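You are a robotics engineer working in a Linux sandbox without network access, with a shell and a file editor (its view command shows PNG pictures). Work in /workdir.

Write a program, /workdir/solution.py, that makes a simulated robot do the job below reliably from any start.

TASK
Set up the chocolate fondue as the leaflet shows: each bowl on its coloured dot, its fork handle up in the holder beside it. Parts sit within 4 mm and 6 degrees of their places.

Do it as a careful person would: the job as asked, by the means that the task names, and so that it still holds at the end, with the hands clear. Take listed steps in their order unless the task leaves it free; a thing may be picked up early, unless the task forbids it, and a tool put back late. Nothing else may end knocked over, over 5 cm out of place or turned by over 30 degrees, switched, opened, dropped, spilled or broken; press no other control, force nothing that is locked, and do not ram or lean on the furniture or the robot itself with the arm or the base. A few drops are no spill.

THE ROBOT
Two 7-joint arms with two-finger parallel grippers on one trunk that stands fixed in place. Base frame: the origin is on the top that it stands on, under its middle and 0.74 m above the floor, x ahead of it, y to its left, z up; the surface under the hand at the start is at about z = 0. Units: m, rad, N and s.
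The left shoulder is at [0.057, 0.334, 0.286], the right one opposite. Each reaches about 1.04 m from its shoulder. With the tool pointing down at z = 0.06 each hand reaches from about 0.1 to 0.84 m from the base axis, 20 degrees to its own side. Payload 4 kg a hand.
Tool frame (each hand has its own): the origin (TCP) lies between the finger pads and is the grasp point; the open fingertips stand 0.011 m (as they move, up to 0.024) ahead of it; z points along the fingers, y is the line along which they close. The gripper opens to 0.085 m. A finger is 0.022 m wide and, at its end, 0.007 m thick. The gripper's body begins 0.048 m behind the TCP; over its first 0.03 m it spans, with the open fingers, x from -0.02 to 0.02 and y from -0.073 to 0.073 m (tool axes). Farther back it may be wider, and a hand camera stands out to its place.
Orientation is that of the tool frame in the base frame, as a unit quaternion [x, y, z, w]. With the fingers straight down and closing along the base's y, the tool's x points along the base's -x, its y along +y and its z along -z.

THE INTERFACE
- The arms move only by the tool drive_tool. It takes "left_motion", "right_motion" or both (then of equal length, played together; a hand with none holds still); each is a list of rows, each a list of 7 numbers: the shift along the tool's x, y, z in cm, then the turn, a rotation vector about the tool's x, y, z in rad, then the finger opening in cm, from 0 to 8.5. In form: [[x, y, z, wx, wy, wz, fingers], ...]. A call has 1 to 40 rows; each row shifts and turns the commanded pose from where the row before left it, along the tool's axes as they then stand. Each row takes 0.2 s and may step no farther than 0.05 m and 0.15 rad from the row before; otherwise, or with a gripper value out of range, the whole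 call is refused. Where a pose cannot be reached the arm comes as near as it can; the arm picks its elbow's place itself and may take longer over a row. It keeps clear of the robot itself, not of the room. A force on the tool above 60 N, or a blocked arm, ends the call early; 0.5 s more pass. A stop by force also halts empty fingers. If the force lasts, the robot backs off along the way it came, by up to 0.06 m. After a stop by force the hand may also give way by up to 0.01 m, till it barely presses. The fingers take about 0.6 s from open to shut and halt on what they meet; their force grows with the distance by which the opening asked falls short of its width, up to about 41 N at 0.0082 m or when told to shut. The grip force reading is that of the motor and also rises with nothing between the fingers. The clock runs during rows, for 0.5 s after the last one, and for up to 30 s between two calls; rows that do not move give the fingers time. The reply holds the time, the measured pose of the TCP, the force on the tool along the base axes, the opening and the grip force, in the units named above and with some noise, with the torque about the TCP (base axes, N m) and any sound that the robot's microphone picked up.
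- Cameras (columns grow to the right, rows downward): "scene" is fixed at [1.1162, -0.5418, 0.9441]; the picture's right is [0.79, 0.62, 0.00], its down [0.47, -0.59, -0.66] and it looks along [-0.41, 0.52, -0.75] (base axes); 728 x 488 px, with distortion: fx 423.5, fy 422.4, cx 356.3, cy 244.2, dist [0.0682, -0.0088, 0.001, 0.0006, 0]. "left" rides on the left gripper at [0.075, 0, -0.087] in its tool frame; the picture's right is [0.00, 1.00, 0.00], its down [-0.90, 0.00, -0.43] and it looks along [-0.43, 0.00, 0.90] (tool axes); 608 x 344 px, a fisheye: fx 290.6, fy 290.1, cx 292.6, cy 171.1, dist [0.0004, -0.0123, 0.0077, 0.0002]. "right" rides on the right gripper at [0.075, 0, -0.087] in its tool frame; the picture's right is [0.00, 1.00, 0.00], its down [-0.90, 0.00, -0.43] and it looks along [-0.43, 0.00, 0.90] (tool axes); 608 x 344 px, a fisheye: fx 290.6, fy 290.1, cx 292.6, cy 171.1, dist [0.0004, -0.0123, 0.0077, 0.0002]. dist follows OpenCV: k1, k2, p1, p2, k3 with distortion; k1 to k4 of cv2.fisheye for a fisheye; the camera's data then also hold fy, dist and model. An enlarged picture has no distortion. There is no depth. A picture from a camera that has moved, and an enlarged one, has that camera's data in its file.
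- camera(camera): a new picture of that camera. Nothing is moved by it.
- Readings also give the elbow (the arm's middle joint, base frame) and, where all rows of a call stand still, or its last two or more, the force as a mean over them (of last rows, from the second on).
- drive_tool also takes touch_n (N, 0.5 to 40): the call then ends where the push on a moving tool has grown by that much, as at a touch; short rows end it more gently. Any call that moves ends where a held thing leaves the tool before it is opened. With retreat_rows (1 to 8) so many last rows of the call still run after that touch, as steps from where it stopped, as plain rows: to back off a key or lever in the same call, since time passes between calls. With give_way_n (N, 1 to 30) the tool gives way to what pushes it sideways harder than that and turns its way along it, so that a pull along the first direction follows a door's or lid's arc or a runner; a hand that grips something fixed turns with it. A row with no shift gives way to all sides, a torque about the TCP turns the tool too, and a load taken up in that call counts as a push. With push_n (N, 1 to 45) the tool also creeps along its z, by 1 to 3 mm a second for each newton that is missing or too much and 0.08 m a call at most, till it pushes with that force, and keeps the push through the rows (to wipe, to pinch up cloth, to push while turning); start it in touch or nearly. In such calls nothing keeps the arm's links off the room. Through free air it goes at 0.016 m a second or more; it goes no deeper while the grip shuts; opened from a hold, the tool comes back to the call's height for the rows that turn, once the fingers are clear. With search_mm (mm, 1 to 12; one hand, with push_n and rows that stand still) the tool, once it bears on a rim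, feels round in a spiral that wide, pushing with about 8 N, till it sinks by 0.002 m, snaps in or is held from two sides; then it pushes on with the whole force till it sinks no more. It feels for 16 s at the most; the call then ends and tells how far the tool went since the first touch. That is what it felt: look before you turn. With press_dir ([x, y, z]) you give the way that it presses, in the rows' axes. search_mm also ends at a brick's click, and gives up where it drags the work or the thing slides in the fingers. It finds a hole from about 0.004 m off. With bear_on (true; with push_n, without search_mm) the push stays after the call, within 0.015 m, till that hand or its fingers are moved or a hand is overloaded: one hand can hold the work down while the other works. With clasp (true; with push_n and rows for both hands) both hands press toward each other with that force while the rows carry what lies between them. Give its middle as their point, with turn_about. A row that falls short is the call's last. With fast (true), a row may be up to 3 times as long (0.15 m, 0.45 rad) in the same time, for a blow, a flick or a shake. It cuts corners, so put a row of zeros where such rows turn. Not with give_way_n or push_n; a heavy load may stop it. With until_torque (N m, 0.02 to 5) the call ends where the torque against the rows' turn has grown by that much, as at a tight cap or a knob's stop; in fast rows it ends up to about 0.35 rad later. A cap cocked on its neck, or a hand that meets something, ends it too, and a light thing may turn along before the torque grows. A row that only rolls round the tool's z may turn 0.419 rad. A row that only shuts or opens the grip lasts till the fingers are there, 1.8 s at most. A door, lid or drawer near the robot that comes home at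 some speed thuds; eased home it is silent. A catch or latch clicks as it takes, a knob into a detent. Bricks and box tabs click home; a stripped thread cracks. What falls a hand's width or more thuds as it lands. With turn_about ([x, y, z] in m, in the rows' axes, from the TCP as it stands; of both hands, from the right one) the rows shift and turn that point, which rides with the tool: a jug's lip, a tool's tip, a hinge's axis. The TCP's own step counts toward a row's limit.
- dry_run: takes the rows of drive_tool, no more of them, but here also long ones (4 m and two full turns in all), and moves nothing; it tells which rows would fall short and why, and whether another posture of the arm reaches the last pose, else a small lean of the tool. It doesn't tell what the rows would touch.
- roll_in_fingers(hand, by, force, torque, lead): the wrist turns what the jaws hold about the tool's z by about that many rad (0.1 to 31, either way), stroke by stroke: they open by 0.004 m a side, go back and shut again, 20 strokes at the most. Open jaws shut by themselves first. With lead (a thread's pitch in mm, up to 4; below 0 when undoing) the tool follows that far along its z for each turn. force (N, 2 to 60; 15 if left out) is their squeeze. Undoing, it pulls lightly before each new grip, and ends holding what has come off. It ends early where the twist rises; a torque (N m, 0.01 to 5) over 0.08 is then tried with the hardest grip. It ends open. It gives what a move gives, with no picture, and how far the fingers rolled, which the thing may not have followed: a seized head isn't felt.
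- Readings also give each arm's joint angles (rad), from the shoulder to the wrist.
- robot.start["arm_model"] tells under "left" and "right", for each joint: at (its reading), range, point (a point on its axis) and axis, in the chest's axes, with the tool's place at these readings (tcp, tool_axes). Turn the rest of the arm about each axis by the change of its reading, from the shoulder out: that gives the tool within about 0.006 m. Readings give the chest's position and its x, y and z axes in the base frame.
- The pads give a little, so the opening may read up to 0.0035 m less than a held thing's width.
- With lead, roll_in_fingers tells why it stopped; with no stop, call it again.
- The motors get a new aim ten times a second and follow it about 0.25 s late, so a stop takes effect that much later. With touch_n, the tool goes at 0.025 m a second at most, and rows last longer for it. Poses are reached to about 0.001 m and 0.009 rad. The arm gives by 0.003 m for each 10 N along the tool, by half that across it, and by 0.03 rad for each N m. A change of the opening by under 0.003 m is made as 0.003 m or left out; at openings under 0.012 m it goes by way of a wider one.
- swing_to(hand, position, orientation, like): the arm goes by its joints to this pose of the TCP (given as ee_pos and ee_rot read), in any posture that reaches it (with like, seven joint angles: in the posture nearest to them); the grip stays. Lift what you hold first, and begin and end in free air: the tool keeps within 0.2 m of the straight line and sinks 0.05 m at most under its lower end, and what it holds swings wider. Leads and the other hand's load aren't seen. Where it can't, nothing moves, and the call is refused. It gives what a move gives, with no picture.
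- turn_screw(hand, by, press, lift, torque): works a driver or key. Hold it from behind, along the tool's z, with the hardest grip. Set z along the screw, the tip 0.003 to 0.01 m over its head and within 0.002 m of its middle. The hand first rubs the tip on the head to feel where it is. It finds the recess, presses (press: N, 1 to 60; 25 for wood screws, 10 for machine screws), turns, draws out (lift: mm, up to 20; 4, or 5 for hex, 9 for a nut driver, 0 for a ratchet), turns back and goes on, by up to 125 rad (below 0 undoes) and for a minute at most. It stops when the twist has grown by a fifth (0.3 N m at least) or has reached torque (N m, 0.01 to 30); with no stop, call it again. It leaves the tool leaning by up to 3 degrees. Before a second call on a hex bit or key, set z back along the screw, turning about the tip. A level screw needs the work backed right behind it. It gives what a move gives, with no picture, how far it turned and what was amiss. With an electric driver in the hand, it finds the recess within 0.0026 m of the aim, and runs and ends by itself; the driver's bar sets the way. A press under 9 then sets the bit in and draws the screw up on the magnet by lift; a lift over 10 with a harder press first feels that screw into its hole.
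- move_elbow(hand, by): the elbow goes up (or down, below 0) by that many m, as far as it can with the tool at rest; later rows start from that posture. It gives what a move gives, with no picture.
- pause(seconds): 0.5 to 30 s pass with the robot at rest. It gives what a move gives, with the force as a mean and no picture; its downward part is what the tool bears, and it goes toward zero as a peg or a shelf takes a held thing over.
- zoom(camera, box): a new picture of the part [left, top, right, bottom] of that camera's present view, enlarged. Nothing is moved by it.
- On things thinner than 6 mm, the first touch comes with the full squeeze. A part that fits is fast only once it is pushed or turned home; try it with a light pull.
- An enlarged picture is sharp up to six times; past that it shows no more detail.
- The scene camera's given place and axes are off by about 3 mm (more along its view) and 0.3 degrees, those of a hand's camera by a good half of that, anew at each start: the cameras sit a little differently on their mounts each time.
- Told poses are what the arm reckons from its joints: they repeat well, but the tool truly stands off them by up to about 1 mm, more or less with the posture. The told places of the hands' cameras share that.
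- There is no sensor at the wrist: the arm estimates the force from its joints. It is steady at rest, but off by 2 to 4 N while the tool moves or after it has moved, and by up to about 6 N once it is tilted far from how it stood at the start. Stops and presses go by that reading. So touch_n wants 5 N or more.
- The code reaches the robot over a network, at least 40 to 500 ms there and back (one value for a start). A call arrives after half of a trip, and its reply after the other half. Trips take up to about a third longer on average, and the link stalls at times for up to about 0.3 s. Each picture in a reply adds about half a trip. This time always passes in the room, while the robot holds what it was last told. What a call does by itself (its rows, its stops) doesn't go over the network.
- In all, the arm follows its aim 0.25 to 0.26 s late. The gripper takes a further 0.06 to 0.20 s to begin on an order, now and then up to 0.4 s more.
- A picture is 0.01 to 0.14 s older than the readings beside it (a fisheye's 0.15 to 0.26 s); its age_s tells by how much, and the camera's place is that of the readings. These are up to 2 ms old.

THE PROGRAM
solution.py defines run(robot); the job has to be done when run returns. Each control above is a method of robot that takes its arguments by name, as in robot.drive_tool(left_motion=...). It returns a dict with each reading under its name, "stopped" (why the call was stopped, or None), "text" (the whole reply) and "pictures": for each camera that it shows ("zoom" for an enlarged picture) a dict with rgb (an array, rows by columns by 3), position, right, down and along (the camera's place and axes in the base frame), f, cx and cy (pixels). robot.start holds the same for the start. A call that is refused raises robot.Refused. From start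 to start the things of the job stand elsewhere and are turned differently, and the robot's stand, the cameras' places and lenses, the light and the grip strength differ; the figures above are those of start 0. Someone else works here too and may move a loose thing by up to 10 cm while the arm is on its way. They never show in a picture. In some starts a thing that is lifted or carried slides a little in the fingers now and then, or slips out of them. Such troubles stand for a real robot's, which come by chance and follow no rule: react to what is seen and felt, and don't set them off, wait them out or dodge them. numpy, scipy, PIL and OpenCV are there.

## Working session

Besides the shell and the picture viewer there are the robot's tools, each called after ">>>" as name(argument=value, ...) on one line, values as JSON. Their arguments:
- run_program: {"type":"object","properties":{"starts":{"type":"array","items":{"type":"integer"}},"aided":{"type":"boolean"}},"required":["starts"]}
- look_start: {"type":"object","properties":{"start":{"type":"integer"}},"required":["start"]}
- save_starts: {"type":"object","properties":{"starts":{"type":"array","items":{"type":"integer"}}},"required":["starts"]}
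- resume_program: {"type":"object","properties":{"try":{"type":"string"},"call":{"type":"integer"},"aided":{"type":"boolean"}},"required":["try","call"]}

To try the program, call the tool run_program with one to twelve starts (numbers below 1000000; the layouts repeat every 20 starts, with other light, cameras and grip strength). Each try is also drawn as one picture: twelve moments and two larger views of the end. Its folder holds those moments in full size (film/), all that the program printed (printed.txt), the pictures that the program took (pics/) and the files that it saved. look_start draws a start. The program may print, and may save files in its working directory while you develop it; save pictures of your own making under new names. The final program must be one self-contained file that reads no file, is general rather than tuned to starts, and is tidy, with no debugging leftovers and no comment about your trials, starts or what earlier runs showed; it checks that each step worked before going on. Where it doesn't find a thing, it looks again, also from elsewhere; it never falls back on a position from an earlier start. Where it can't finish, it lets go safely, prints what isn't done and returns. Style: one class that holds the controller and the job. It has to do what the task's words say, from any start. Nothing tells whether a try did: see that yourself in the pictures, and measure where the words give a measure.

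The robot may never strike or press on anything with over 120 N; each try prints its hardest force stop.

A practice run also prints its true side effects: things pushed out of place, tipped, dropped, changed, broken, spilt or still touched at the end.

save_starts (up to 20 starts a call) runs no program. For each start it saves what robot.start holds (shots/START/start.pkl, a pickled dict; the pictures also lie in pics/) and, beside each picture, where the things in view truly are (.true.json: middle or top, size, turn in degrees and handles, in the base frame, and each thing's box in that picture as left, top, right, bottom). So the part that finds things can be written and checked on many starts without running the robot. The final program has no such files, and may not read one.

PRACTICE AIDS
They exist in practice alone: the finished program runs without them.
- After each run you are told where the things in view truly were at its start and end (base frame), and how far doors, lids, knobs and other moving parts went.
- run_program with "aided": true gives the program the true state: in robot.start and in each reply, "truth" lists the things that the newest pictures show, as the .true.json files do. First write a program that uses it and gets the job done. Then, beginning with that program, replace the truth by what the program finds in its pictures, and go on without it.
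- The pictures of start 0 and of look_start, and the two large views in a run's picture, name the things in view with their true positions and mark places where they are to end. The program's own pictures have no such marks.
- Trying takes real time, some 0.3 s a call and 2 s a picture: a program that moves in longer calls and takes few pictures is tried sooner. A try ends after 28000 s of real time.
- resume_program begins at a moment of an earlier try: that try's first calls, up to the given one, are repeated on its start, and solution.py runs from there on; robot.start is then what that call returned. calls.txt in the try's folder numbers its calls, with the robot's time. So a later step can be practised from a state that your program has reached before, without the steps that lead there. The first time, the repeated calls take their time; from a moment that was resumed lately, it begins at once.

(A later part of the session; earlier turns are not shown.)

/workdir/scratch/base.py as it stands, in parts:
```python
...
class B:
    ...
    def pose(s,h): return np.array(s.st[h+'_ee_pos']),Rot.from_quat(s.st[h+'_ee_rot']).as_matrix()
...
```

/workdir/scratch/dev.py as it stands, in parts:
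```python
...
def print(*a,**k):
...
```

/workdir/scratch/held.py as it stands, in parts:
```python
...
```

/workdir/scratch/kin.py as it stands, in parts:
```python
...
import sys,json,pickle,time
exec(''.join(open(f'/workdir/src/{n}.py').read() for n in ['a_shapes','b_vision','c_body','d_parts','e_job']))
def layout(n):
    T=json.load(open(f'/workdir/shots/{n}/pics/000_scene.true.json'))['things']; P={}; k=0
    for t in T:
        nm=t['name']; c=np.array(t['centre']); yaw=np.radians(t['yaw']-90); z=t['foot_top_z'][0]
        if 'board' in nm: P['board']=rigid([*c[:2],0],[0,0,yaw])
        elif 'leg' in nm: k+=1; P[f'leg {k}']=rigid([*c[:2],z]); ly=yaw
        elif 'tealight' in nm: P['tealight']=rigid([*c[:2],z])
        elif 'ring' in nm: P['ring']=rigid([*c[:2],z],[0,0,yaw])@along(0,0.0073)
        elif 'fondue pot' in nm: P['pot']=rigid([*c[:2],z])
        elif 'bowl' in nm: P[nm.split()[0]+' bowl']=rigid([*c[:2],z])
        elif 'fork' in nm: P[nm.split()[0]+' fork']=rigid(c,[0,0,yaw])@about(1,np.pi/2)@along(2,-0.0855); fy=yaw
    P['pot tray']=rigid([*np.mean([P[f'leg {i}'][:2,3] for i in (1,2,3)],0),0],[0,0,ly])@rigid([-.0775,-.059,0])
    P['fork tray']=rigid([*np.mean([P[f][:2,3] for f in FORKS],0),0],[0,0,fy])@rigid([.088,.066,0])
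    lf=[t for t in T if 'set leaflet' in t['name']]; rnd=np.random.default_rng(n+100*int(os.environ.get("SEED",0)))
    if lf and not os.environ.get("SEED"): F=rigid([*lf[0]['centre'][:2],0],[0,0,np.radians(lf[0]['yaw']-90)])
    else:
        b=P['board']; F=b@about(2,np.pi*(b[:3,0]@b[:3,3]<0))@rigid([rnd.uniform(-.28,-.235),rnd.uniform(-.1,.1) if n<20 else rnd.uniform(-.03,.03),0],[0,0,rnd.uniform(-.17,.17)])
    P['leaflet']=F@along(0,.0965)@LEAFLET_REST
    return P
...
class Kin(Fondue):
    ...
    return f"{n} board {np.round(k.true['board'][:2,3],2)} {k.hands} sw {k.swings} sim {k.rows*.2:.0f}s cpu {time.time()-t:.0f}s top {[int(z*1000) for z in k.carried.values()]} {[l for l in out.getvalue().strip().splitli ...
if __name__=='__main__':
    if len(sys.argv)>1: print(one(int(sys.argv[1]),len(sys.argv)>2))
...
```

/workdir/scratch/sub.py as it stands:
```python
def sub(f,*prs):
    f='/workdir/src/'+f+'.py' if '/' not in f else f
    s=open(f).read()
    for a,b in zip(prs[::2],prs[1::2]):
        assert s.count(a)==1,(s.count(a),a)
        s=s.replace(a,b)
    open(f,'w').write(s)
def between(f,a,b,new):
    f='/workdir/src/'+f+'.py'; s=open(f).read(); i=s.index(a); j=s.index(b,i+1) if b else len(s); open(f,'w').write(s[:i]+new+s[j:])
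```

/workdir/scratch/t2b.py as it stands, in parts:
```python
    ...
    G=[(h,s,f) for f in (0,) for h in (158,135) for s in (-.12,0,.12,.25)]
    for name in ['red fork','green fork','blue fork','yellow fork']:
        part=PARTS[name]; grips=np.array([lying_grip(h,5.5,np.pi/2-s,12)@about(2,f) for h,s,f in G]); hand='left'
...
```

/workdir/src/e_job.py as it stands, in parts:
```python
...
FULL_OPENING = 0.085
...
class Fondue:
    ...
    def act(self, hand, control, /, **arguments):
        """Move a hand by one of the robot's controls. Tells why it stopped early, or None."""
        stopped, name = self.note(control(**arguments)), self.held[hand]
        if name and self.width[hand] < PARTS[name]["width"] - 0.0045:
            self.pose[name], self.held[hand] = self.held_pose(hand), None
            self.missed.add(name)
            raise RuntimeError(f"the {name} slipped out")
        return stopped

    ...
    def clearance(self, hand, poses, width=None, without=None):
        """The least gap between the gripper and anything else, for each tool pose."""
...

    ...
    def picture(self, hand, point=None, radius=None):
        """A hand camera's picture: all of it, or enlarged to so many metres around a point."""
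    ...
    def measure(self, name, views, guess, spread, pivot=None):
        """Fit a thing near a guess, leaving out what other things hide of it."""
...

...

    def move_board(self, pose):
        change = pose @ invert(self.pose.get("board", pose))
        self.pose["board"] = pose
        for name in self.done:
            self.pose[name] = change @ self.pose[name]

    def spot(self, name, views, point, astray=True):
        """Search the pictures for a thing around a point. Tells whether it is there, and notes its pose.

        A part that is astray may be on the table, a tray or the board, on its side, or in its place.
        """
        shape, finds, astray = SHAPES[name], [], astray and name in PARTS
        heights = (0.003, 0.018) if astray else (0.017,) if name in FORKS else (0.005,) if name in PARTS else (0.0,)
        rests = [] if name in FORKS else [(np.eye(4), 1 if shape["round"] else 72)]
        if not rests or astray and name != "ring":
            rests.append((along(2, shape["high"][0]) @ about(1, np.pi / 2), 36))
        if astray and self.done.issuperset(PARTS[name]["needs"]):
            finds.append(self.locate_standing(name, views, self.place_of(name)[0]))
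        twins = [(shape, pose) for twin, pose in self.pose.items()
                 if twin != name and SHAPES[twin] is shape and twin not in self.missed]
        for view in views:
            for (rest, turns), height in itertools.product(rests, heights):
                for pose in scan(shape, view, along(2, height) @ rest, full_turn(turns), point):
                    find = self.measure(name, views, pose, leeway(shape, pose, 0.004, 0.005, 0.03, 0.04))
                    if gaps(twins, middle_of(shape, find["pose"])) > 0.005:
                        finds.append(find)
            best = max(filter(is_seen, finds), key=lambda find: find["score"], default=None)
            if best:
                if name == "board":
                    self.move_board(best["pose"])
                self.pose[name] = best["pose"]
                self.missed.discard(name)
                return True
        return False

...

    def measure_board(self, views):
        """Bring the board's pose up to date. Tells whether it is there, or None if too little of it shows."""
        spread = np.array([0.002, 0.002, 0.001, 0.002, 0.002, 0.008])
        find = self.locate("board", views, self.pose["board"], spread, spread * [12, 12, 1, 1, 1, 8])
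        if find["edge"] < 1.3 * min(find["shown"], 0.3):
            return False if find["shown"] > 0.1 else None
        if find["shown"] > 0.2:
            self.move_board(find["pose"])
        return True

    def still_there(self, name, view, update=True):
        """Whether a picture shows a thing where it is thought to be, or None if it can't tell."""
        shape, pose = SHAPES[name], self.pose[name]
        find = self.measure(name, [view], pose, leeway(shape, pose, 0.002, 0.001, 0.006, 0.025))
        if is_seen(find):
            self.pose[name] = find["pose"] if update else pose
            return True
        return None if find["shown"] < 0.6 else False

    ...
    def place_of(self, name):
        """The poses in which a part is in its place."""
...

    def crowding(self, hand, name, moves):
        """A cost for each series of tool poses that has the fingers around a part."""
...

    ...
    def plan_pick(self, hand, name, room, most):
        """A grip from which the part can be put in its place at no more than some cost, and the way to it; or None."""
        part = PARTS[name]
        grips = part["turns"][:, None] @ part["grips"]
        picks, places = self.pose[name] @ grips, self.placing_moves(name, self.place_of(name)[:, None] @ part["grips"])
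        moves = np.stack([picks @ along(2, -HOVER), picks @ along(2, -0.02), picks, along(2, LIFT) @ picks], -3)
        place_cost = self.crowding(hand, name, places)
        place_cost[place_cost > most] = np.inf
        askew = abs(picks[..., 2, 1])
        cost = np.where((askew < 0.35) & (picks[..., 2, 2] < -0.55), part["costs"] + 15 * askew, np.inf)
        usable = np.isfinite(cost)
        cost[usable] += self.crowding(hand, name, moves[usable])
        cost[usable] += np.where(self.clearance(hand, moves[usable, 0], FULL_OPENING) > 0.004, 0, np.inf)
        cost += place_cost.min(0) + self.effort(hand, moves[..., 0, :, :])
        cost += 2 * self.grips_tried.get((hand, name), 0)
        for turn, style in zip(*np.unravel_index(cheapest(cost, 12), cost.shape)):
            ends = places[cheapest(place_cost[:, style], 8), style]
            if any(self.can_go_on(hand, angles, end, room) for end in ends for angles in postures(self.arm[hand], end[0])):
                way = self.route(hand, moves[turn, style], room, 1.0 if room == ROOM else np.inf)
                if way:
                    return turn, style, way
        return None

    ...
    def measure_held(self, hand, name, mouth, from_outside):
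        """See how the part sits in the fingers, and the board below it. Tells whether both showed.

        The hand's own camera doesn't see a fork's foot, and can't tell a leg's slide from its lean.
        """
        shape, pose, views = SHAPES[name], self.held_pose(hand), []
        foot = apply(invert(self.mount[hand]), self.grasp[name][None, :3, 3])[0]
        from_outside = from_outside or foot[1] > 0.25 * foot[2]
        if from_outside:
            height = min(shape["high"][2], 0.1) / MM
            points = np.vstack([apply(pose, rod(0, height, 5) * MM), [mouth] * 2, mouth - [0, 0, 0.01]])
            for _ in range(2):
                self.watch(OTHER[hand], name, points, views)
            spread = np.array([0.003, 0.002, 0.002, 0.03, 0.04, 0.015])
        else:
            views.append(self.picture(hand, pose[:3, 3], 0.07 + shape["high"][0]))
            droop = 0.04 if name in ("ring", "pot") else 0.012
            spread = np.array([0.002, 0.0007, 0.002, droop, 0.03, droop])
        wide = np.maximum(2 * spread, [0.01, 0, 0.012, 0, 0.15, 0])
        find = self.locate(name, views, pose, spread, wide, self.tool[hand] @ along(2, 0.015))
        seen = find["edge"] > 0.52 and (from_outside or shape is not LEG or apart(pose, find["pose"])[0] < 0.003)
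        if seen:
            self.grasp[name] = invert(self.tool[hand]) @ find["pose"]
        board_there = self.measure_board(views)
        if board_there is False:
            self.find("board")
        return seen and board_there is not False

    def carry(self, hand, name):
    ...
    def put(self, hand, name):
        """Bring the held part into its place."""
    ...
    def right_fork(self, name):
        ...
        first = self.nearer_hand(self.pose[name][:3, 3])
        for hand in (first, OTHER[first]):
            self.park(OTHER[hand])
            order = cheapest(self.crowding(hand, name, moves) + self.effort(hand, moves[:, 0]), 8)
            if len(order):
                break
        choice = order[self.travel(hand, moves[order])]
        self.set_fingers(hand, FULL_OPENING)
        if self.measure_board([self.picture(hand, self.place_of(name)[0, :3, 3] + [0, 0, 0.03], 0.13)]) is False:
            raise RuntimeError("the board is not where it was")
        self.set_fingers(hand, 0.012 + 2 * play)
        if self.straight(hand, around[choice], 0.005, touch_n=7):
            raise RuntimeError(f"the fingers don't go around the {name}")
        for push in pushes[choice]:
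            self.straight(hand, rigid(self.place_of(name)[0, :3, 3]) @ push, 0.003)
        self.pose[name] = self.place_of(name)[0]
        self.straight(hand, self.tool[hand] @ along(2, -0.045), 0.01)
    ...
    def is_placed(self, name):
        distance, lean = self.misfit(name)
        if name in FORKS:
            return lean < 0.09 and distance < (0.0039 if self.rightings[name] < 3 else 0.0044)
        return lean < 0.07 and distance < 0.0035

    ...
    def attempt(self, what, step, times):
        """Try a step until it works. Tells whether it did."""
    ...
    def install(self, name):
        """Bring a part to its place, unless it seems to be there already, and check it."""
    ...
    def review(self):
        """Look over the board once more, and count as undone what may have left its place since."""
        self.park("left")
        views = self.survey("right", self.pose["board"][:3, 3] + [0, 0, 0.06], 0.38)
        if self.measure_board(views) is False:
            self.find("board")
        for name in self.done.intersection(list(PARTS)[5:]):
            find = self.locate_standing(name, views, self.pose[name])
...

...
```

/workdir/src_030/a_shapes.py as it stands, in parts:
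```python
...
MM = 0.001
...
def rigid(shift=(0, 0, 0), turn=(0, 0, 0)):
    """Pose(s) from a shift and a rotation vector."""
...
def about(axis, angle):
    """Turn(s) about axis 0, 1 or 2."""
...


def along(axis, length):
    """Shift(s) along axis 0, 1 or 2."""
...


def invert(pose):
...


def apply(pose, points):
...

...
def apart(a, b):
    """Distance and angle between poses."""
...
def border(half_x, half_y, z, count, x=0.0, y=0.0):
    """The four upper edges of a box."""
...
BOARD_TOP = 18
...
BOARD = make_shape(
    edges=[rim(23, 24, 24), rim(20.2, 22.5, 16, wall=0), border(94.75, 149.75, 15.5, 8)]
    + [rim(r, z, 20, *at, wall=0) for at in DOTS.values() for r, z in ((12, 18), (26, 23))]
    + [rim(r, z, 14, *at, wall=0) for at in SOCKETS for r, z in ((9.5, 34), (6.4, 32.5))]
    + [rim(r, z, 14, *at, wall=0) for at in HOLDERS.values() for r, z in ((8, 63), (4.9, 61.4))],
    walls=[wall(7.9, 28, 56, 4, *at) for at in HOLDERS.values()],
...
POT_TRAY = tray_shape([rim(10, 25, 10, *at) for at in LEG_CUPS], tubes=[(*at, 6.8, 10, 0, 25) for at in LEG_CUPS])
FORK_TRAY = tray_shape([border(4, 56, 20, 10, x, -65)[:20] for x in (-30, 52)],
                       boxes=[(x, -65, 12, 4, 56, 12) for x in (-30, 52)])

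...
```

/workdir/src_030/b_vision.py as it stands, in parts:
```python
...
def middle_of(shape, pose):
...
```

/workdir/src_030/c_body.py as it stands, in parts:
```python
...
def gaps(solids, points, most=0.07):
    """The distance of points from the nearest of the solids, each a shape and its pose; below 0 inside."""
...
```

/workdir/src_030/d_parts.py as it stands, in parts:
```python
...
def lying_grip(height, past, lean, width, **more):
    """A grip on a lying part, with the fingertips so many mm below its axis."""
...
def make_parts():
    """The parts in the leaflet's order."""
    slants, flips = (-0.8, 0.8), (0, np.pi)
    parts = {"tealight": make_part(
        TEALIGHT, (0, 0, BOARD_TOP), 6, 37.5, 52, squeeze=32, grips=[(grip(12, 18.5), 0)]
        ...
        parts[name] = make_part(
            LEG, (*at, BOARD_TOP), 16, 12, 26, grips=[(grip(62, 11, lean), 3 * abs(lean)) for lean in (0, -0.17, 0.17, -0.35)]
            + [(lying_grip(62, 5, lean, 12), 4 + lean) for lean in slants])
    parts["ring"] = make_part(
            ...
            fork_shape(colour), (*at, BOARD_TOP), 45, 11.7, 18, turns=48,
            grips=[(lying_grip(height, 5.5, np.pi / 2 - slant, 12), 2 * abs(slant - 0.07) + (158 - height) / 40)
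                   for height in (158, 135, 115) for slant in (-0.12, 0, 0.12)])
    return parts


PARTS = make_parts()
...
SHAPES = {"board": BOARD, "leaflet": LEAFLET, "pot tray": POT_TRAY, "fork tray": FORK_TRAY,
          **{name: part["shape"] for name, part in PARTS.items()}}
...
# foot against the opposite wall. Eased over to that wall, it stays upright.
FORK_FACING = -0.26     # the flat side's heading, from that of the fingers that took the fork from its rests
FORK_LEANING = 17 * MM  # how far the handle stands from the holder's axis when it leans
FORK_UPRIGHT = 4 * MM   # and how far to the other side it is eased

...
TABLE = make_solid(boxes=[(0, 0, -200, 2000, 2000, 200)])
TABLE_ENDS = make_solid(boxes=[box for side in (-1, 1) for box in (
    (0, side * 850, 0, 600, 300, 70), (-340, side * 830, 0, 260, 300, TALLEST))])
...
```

```bash
cd /workdir/scratch && cat > ed.py <<'E'
from sub import *
sub('a_shapes','''[border(4, 56, 20, 10, x, -65)[:20] for x in (-30, 52)],
                       boxes=[(x, -65, 12, 4, 56, 12) for x in (-30, 52)])''','''[border(3.75, 56, z, 10, x, -65)[:20] for x, z in ((-28.5, 21), (55.7, 17))],
                       boxes=[(x, -65, 12, 3.75, 56, 12) for x in (-28.5, 55.7)])''')
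sub('d_parts','(158 - height) / 40','(161 - height) / 40','(158, 135, 115)','(161, 140, 120)','FORK_UPRIGHT = 4 * MM   # and','FORK_UPRIGHT = 3.2 * MM  # and',
'FORK_FACING = -0.26     #','FORK_FACING = -0.26      #','FORK_LEANING = 17 * MM  #','FORK_LEANING = 17 * MM   #')
between('e_job','    def move_board','    def spot','''    def move_board(self, pose):
        """Note where the board is; the parts on it go along."""
        back = invert(self.pose.get("board", pose))
        self.pose["board"] = pose
        for name in PARTS.keys() & self.pose.keys():
            if (abs((back @ self.pose[name])[:2, 3]) < BOARD["high"][:2]).all():
                self.pose[name] = pose @ back @ self.pose[name]

''')
between('e_job','    def measure_board','    def still_there','''    def measure_board(self, views):
        """Bring the board's pose up to date, as far as it shows, or look for it. Tells whether it has stayed put."""
        before, spread = self.pose["board"], np.array([0.002, 0.002, 0.001, 0.002, 0.002, 0.008])
        find = self.measure("board", views, before, spread)
        if find["shown"] > 0.1 and find["edge"] < 1.3 * min(find["shown"], 0.3):
            self.find("board")
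        elif find["shown"] > 0.2:
            self.move_board(find["pose"])
        return apart(before, self.pose["board"])[0] < 0.004

''')
sub('e_job','''        board_there = self.measure_board(views)
        if board_there is False:
            self.find("board")
        return seen and board_there is not False
''','''        return self.measure_board(views) and seen
''','Tells whether both showed.','Tells whether both were there.',
'''        if self.measure_board([self.picture(hand, self.place_of(name)[0, :3, 3] + [0, 0, 0.03], 0.13)]) is False:''','''        if not self.measure_board([self.picture(hand, self.place_of(name)[0, :3, 3] + [0, 0, 0.03], 0.13)]):''',
'''        if self.measure_board(views) is False:
            self.find("board")
''','''        self.measure_board(views)
''','''            return lean < 0.09 and distance < (0.0039 if self.rightings[name] < 3 else 0.0044)
''','''            strict = self.rightings[name] < 3
            return lean < (0.028 if strict else 0.05) and distance < (0.0035 if strict else 0.004)
''')
E
python3 ed.py; cd ..; grep -h " board \[" runs/030*/log.txt | sed 's/.*\] e/e/' | awk '{e=substr($1,2); s=substr($3,2); if (s>0.1) {m=(s<0.3?s:0.3); printf "%.1f\n", e/m}}' | sort -n | uniq -c | head -12
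```

```text
      2 0.4
      6 0.5
      3 0.6
      3 0.7
      1 0.9
      5 1.0
      1 1.7
      5 1.8
     19 1.9
     39 2.0
     36 2.1
     61 2.2
```

```bash
cd /workdir && grep -B4 -A12 "slipped out" runs/*/log.txt | grep -v " m[0-9]* \|elbow\|INSTALL" | sed 's/runs\///; s/\/log.txt//' | cut -c1-150; grep -h "spot" runs/*/log.txt | awk '$1>130' | head -20
```

```text
011_start14- 364.7 #170    drive l 1  [530.0, 396.0, 38.0] err [0.0, 0.0, 0.4] 0.002 w55.2 F [0.3, 0.3, 0.9] 
011_start14- 366.9 #171    drive l 7  [530.0, 396.0, 94.0] err [-0.1, -0.3, 1.4] 0.000 w55.2 F [0.9, 0.5, -1.5] 
011_start14- 366.9 #171 PUT left green bowl
011_start14- 368.9 #172    stopped: stopped in row 5 (left hand): the held thing left the tool; the commanded pose is now the measured one
011_start14: 368.9 #172 PRINT green bowl: the green bowl slipped out
011_start14- 370.1 #173    drive l 1  [530.0, 395.0, 166.0] err [0.0, 0.0, 0.0] 0.002 w54.8 F [0.3, -1.2, -0.4] 
011_start14- 372.1 #174    drive l 6  [530.0, 395.0, 211.0] err [-0.3, -0.1, 0.4] 0.002 w54.8 F [0.3, -1.2, -2.4] 
011_start14- 372.1 #174 PICK green bowl
011_start14- 372.1 #174 FIND green bowl
011_start14- 374.2 #175    drive l 6  [528.0, 386.0, 221.0] err [0.2, -0.1, 0.1] 0.004 w54.8 F [0.9, -0.5, -0.6] 
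011_start14- 375.6 #176    drive l 1  [528.0, 386.0, 220.0] err [0.0, -0.1, -0.2] 0.000 w84.8 F [0.9, -0.5, -0.7] 
011_start14- 380.1 #178    drive l 16  [594.0, 372.0, 209.0] err [0.4, 0.6, 0.3] 0.004 w84.8 F [0.5, -3.3, -1.7] [-0.1, 0.8, -0.1, 0.9, 0.2, 1.7, 0.3]
--
026_start6- 197.1 #98    drive r 1  [555.0, -214.0, 77.0] err [0.0, 0.1, 0.1] 0.002 w11.5 F [0.2, 0.0, 0.5] 
026_start6- 199.1 #99    drive r 7  [554.0, -213.0, 132.0] err [-0.4, 0.1, 0.1] 0.000 w11.5 F [-0.5, -0.2, -1.7] 
026_start6- 199.1 #99 PUT right leg 3
026_start6- 202.3 #100    stopped: stopped in row 13 (right hand): the held thing left the tool; the commanded pose is now the measured one
026_start6: 202.3 #100 PRINT leg 3: the leg 3 slipped out
026_start6- 203.3 #101    drive r 1  [492.0, 30.0, 165.0] err [-0.2, 0.0, -0.2] 0.002 w6.1 F [0.8, -0.1, -0.2] 
026_start6- 205.0 #102    drive r 6  [492.0, 29.0, 211.0] err [-0.1, -0.1, 0.8] 0.000 w6.1 F [-0.6, -0.1, -0.7] 
026_start6- 205.0 #102 FIND leg 3
026_start6- 208.6 #103    drive r 15  [419.0, -420.0, 300.0] err [-1.2, -0.2, 0.3] 0.006 w6.1 F [0.4, 0.1, 0.7] [0.1, 0.2, 0.4, 1.7, -0.1, 1.3, -0.2]
026_start6- 211.6 #104    drive l 12  [476.0, 110.0, 201.0] err [-0.6, -0.2, -0.5] 0.004 w85.1 F [-1.1, 1.5, 0.3] 
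026_start6- 214.7 #106    drive l 12  [480.0, -32.0, 209.0] err [-0.2, -0.1, -0.4] 0.004 w85.1 F [-0.1, 1.4, 0.6] 
--
027_start23- 487.6 #213    drive l 7 {'touch_n': 9} [779.0, 276.0, 46.0] err [-0.5, 0.6, 0.1] 0.006 w68.3 F [1.1, -1.0, 1.1] 
027_start23- 489.4 #214    drive l 5 {'touch_n': 9} [781.0, 275.0, 34.0] err [-0.1, -0.4, 0.2] 0.004 w68.3 F [-0.1, -0.4, -0.3] 
027_start23- 490.8 #215    drive l 1  [781.0, 275.0, 34.0] err [0.0, 0.2, 0.3] 0.000 w54.8 F [0.2, -0.5, -0.1] 
027_start23- 492.8 #216    stopped: stopped in row 7 (left hand): the held thing left the tool; the commanded pose is now the measured one
027_start23: 492.8 #216 PRINT red bowl: the red bowl slipped out
027_start23- 494.0 #217    drive l 1  [782.0, 274.0, 89.0] err [0.1, -0.1, 0.3] 0.000 w54.8 F [-1.1, -1.4, 0.2] 
027_start23- 495.9 #218    drive l 6  [781.0, 274.0, 134.0] err [-0.6, 0.4, 0.5] 0.000 w54.8 F [-0.3, -1.0, -0.8] 
027_start23- 495.9 #218 FIND red bowl
027_start23- 498.0 #219    drive l 6  [750.0, 274.0, 220.0] err [0.3, -0.3, -0.3] 0.004 w54.8 F [1.0, 0.4, 0.1] 
027_start23- 499.5 #220    drive l 1  [750.0, 274.0, 220.0] err [0.1, 0.0, 0.0] 0.000 w84.8 F [1.0, 0.4, 0.1] 
027_start23- 505.0 #222    drive l 21  [750.0, 332.0, 212.0] err [0.4, 0.2, -0.0] 0.005 w84.8 F [0.2, -0.3, -0.1] [-0.1, 0.9, 0.1, 0.7, -0.4, 1.4, -1.
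--
027_start23- 631.6 #271    drive l 7 {'touch_n': 9} [728.0, 348.0, 50.0] err [0.6, 0.1, 0.2] 0.002 w68.3 F [0.3, -1.6, 0.3] 
027_start23- 633.4 #272    drive l 5 {'touch_n': 9} [727.0, 348.0, 38.0] err [-0.2, -0.0, -0.3] 0.007 w68.3 F [1.0, -1.0, 0.4] 
027_start23- 635.0 #273    drive l 1  [727.0, 348.0, 38.0] err [-0.1, -0.2, 0.9] 0.007 w55.1 F [0.9, -0.7, 1.2] 
027_start23- 637.4 #274    stopped: stopped in row 7 (left hand): the held thing left the tool; the commanded pose is now the measured one
027_start23: 637.4 #274 PRINT yellow bowl: the yellow bowl slipped out
027_start23- 638.6 #275    drive l 1  [727.0, 348.0, 94.0] err [0.0, 0.0, -0.1] 0.002 w54.8 F [0.7, 0.5, -0.6] 
027_start23- 640.6 #276    drive l 6  [727.0, 348.0, 138.0] err [0.0, -0.2, -0.4] 0.000 w55.1 F [-0.1, -0.9, 0.0] 
027_start23- 640.6 #276 FIND yellow bowl
027_start23- 646.0 #277    drive l 23  [694.0, 290.0, 212.0] err [0.3, -0.5, 0.1] 0.003 w55.1 F [1.2, -0.7, 0.4] [0.1, 0.8, -0.3, 1.0, 0.5, 1.3, 1.7]
027_start23- 647.4 #278    drive l 1  [694.0, 290.0, 212.0] err [0.1, 0.0, -0.1] 0.002 w85.3 F [1.3, -0.6, 0.3] 
027_start23- 651.0 #280    drive l 11  [663.0, 326.0, 213.0] err [-1.1, 0.6, 0.4] 0.008 w85.3 F [1.3, -1.4, 0.2] 
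 364.1 #190  spot board True 1.2s [549.1, -6.5, 0.5]
 658.7 #332  spot red fork False 4.4s False
 669.0 #336  spot red fork False 4.2s False
 680.6 #340  spot red fork False 4.1s False
 694.5 #344  spot red fork False 4.2s False
 710.4 #348  spot red fork False 4.3s False
 731.8 #354  spot red fork False 1.8s False
 739.5 #358  spot red fork False 1.9s False
 750.6 #363  spot red fork False 2.4s False
 758.2 #367  spot red fork False 2.8s False
 773.6 #372  spot red fork False 4.1s False
 784.9 #376  spot red fork True 2.2s [617.9, 766.7, 9.3]
 829.5 #398  spot board True 1.5s [547.9, -6.6, -0.8]
 868.8 #416  spot yellow fork False 4.0s False
 881.2 #420  spot yellow fork False 3.6s False
 895.7 #424  spot yellow fork False 3.6s False
 908.5 #429  spot yellow fork False 3.5s False
 919.9 #434  spot yellow fork False 3.3s False
 936.6 #439  spot yellow fork False 3.4s False
 956.7 #445  spot yellow fork False 3.6s False
```

```bash
cd /workdir && python3 scratch/held.py runs/030* | cut -c1-200 | head -40
```

```text
tealight 10 edge [0.67 0.83 0.87] d [1.5 1.9 3. ] deg [0.4 0.6 1.2]
     030_start209 tealight touches 2 ['[15]m68 e0.86 3.0mm 1.2deg', '[16]m70 e0.8 1.3mm 0.3deg']
     030_start210 tealight touches 2 ['[15]m66 e0.92 1.1mm 0.2deg', '[16]m68 e0.65 2.0mm 1.4deg', '[16]m69 e0.92 1.1mm 7.3deg', '[16]m70 e0.91 0.0mm 0.1deg', '[17]m72 e0.92 0.7mm 0.1deg']
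leg 30 edge [0.44 0.75 0.78] d [0.9 1.4 2.2] deg [0.4 0.7 1.2]
     030_start201 leg 2 touches 2 ['[23]m80 e0.79 1.5mm 0.4deg', '[24]m82 e0.81 0.4mm 0.1deg']
     030_start209 leg 2 touches 2 ['[24]m85 e0.74 1.3mm 0.5deg', '[24]m86 e0.72 2.0mm 0.9deg', '[25]m88 e0.73 1.0mm 0.1deg', '[25]m89 e0.71 1.6mm 0.3deg']
     030_start210 leg 2 touches 2 ['[25]m87 e0.78 0.4mm 0.3deg', '[26]m89 e0.82 0.3mm 0.0deg']
     030_start215 leg 1 touches 1 ['[19]m75 e0.44 0.4mm 0.4deg', '[19]m76 e0.82 30.4mm 0.8deg', '[19]m77 e0.84 0.8mm 0.1deg', '[20, 21]m79 e0.47 2.7mm 1.0deg', '[20, 21]m80 e0.67 27.5mm 1.5deg', '[20,
     030_start217 leg 1 touches 2 ['[19]m76 e0.74 1.2mm 0.2deg', '[19]m77 e0.74 1.5mm 0.1deg', '[20]m79 e0.81 0.5mm 0.2deg']
ring 10 edge [0.66 0.68 0.7 ] d [1.  1.2 1.4] deg [1.2 1.6 2.1]
pot 10 edge [0.69 0.79 0.82] d [4.4 6.8 9. ] deg [2.4 4.1 6.5]
bowl 40 edge [0.77 0.82 0.85] d [0.7 1.  2.5] deg [0.4 0.6 1. ]
fork 40 edge [0.78 0.82 0.84] d [1.9 2.7 6.2] deg [0.5 0.8 2.6]
```

```bash
cd /workdir/scratch && cat > ed.py <<'E'
from sub import *
sub('e_job','''        if name and self.width[hand] < PARTS[name]["width"] - 0.0045:''','''        if name and (self.width[hand] < PARTS[name]["width"] - 0.0045 or "left the tool" in (stopped or "")):''')
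E
python3 ed.py; cat > fuzz.py <<'E'
"""fallen parts: fuzz.py KIND N0 N1 [v]"""
import sys; sys.path.insert(0,'/workdir/scratch')
from kin import *
import io,contextlib
ORDER=list(PARTS)[:10]+['red fork','green fork','blue fork','yellow fork']
def trial(a,v=False):
    kind,i=a; rnd=np.random.default_rng(i); n=[0,1,2,23,4,5,6,7,28,9,10,11,12,13,14,15,16,17,18][rnd.integers(19)]; k=Kin(n,v); k.hands=''
    side=kind.endswith('-'); name=str(rnd.choice([p for p in ORDER if kind.rstrip('-') in p]))
    k.pose=dict(k.true); k.row=k.pose['board']; k.keep_out=[(TABLE,np.eye(4)),(TABLE_ENDS,k.row)]
    for p in ORDER[:ORDER.index(name)]: k.true[p]=k.pose[p]=k.place_of(p)[0]; k.done.add(p)
    sh=SHAPES[name]; balls=PARTS[name]['balls']; S=[(SHAPES[p],P) for p,P in k.true.items() if p!=name]
    for _ in range(2000):
        c=middle_of(sh,k.true[name])+rnd.uniform()*(k.place_of(name)[0,:3,3]-middle_of(sh,k.true[name]))+rnd.normal(size=3)*.04
        rest=along(2,sh['high'][0])@about(1,np.pi/2)@along(2,-sh['middle']) if side else np.eye(4)
        for z in (0,.005,.018):
            P=rigid([*c[:2],z],[0,0,rnd.uniform(0,6.3)])@rest
            if (gaps(S,apply(P,balls[:,:3]))-balls[:,3]).min()>-.0005: break
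        else: continue
        if z==0 or gaps(S,np.array([*c[:2],z-.002]))<0: break
    k.true[name]=P; k.pose[name]=rigid(rnd.normal(size=3)*.03*[1,1,0]+[0,0,.08])@P; k.missed.add(name)
    out=io.StringIO(); t=time.time()
    with contextlib.redirect_stdout(sys.stdout if v else out): ok=k.attempt(name,lambda:k.install(name),3)
    L=invert(k.row)@P
    return ok,f"{i} L{n} {name} at {np.round(middle_of(sh,L)*1000)} dir {np.degrees(np.arctan2(*L[1::-1,2])):.0f} {ok} {k.hands} cpu {time.time()-t:.0f}s {sorted(set(l.split(': ')[1] for l in out.getvalue().strip().splitlines()))}"
if __name__=='__main__':
    if len(sys.argv)>4: print(trial((sys.argv[1],int(sys.argv[2])),True))
    else:
        from multiprocessing import Pool
        for kind in sys.argv[1].split(','):
            R_=Pool().map(trial,[(kind,i) for i in range(int(sys.argv[2]),int(sys.argv[3]))],1)
            print(kind,sum(r[0] for r in R_),'/',len(R_))
            for ok,r in R_:
                if not ok or '[]' not in r: print('  ',r,flush=True)
E
time OMP_NUM_THREADS=1 timeout 560 python3 fuzz.py tealight,leg-,ring,pot,bowl,bowl-,fork- 0 14
```

```text
multiprocessing.pool.RemoteTraceback: 
"""
Traceback (most recent call last):
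  File "/workdir/scratch/fuzz.py", line 11, in trial
    sh=SHAPES[name]; balls=PARTS[name]['balls']; S=[(SHAPES[p],P) for p,P in k.true.items() if p!=name]
                                                     ~~~~~~^^^
KeyError: 'fork fork'
"""

The above exception was the direct cause of the following exception:

Traceback (most recent call last):
  File "/workdir/scratch/fuzz.py", line 30, in <module>
    R_=Pool().map(trial,[(kind,i) for i in range(int(sys.argv[2]),int(sys.argv[3]))],1)
KeyError: 'fork fork'

real	0m8.816s
user	0m15.503s
sys	0m0.517s
```

```bash
cd /workdir/scratch && sed -i "s/elif 'fork' in nm:/elif 'fondue fork' in nm:/" kin.py && time OMP_NUM_THREADS=1 timeout 560 python3 fuzz.py tealight,leg-,ring,pot,bowl,bowl-,fork- 0 14
```

```text
tealight 14 / 14
leg- 4 / 14
   1 L28 leg 2 at [  81. -113.   24.] dir -56 False  cpu 6s ['there is no room to grip the leg 2']
   2 L15 leg 1 at [ 24. -74.  24.] dir 5 False  cpu 5s ['there is no room to grip the leg 1']
   3 L15 leg 1 at [133. -69.   6.] dir 155 False  cpu 5s ['there is no room to grip the leg 1']
   5 L12 leg 3 at [ 220. -175.    6.] dir 157 False  cpu 5s ['there is no room to grip the leg 3']
   6 L28 leg 2 at [ 125. -124.    6.] dir 88 False  cpu 5s ['there is no room to grip the leg 2']
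   7 L17 leg 2 at [ 28. -78.  24.] dir -153 False  cpu 5s ['there is no room to grip the leg 2']
   9 L28 leg 3 at [163. -18.   6.] dir 58 False  cpu 5s ['there is no room to grip the leg 3']
   10 L14 leg 3 at [ 221. -167.    6.] dir -58 False  cpu 5s ['there is no room to grip the leg 3']
   11 L2 leg 1 at [ 143. -261.   11.] dir 87 False  cpu 5s ['there is no room to grip the leg 1']
   13 L17 leg 3 at [87. 15. 24.] dir 2 False  cpu 5s ['there is no room to grip the leg 3']
ring 14 / 14
pot 14 / 14
bowl 14 / 14
bowl- 5 / 14
   0 L16 yellow bowl at [ 64. 365.  33.] dir -142 False  cpu 7s ['there is no room to grip the yellow bowl']
   2 L15 red bowl at [ 60. 178.  28.] dir -97 False  cpu 5s ['there is no room to grip the red bowl']
   3 L15 green bowl at [115.  28.  28.] dir 155 False  cpu 6s ['there is no room to grip the green bowl']
   4 L13 blue bowl at [ 91. 150.  46.] dir 31 False  cpu 5s ['there is no room to grip the blue bowl']
   5 L12 blue bowl at [-13. 430.  33.] dir 157 False  cpu 9s ['there is no room to grip the blue bowl']
   6 L28 yellow bowl at [ 89. 412.  33.] dir -33 False  cpu 6s ['there is no room to grip the yellow bowl']
   9 L28 blue bowl at [-28. 252.  28.] dir 14 False  cpu 7s ['there is no room to grip the blue bowl']
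   11 L2 green bowl at [43. 35. 46.] dir 127 False  cpu 7s ['there is no room to grip the green bowl']
   13 L17 blue bowl at [-33. 368.  33.] dir 169 False  cpu 15s ['there is no room to grip the blue bowl']
fork- 10 / 14
   2 L15 green fork at [-58. -28.  24.] dir 41 False  cpu 13s ['there is no room to grip the green fork']
   3 L15 red fork at [ 77. 190.   6.] dir 156 False  cpu 10s ['there is no room to grip the red fork']
   8 L13 green fork at [120. 224.   6.] dir 93 False  cpu 11s ['there is no room to grip the green fork']
   12 L11 green fork at [-17. -39.  24.] dir 151 False  cpu 13s ['there is no room to grip the green fork']
real	2m30.456s
user	4m23.800s
sys	0m12.053s
```

```bash
cd /workdir/scratch && cat > ed.py <<'E'
from sub import *
sub('d_parts','''    slants, flips = (-0.8, 0.8), (0, np.pi)
''','''    slants, flips = (-1.5, -1.15, -0.8, 0.8, 1.15, 1.5), (0, np.pi)
''','''LEG, (*at, BOARD_TOP), 16, 12, 26,''','''LEG, (*at, BOARD_TOP), 16, 12, 21,''',
'''[(lying_grip(62, 5, lean, 12), 4 + lean) for lean in slants]''','''[(lying_grip(height, 4, lean, 12), 4 + abs(lean - 0.8)) for height in (66, 52, 38) for lean in slants]''',
'for slant in (-0.12, 0, 0.12)]','for slant in (-0.3, -0.12, 0, 0.12, 0.3, 0.5)]','2 * abs(slant - 0.07)','2 * abs(slant - 0.07) + 3 * (abs(slant) > 0.2)')
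between('e_job','        place_cost = self.crowding','        cost += place_cost.min(0)','''        askew = abs(picks[..., 2, 1])
        cost = np.where((askew < 0.35) & (picks[..., 2, 2] < -0.55), part["costs"] + 15 * askew, np.inf)
        usable = np.isfinite(cost)
        cost[usable] += self.crowding(hand, name, moves[usable])
        cost[usable] += np.where(self.clearance(hand, moves[usable, 0], FULL_OPENING) > 0.004, 0, np.inf)
        styles, place_cost = np.isfinite(cost).any(0), np.full(cost.shape, np.inf)
        place_cost[:, styles] = self.crowding(hand, name, places[:, styles])
        place_cost[place_cost > most] = np.inf
''')
E
python3 ed.py; time OMP_NUM_THREADS=1 timeout 560 python3 fuzz.py leg-,fork- 0 30
```

```text
leg- 22 / 30
   2 L15 leg 1 at [ 24. -74.  24.] dir 5 False  cpu 3s ['there is no room to grip the leg 1']
   4 L13 leg 3 at [149. -45.   6.] dir 136 False  cpu 3s ['there is no room to grip the leg 3']
   11 L2 leg 1 at [ 143. -261.   11.] dir 87 False  cpu 3s ['there is no room to grip the leg 1']
   17 L14 leg 3 at [ 59. -22.  24.] dir -60 False  cpu 3s ['there is no room to grip the leg 3']
   20 L16 leg 1 at [  88. -149.   24.] dir -5 False  cpu 3s ['there is no room to grip the leg 1']
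   24 L7 leg 1 at [  -7. -193.    6.] dir -156 False  cpu 3s ['there is no room to grip the leg 1']
   25 L9 leg 1 at [  99. -250.   11.] dir -85 False  cpu 2s ['there is no room to grip the leg 1']
   27 L0 leg 3 at [ 159. -148.    6.] dir -32 False  cpu 2s ['there is no room to grip the leg 3']
fork- 20 / 30
   2 L15 green fork at [-58. -28.  24.] dir 41 False  cpu 6s ['there is no room to grip the green fork']
   3 L15 red fork at [ 77. 190.   6.] dir 156 False  cpu 6s ['there is no room to grip the red fork']
   8 L13 green fork at [120. 224.   6.] dir 93 False  cpu 3s ['there is no room to grip the green fork']
   12 L11 green fork at [-17. -39.  24.] dir 151 False  cpu 6s ['there is no room to grip the green fork']
   15 L17 blue fork at [89. 10. 24.] dir 95 False  cpu 5s ['there is no room to grip the blue fork']
   16 L10 blue fork at [-9. 61. 24.] dir 22 False  cpu 6s ['there is no room to grip the blue fork']
   17 L14 yellow fork at [-129.   53.    6.] dir 85 False  cpu 5s ['there is no room to grip the yellow fork']
   19 L11 green fork at [-94.  78.  24.] dir 67 False  cpu 5s ['there is no room to grip the green fork']
   20 L16 green fork at [-63. -23.  24.] dir -68 False  cpu 6s ['there is no room to grip the green fork']
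   29 L17 red fork at [ 30. 158.   6.] dir 178 False  cpu 5s ['there is no room to grip the red fork']
real	3m45.402s
user	5m23.700s
sys	0m3.060s
```

```bash
cd /workdir && wc -l src/* && cat build.py && ls runs | tail -15 && nproc
```

```text
  253 src/a_shapes.py
  284 src/b_vision.py
  221 src/c_body.py
   87 src/d_parts.py
  790 src/e_job.py
 1635 total
import sys
src=''.join(open(f'/workdir/src/{n}.py').read() for n in ['a_shapes','b_vision','c_body','d_parts','e_job'])
if len(sys.argv)>1: src+='\n\n'+open('/workdir/scratch/dev.py').read()+'\n'+'\n'.join(sys.argv[2:])+'\n'
open('/workdir/solution.py','w').write(src)
027_start144
027_start165
027_start23
027_start28
029_start1
030_start201
030_start206
030_start209
030_start210
030_start212
030_start213
030_start214
030_start215
030_start216
030_start217
2
```

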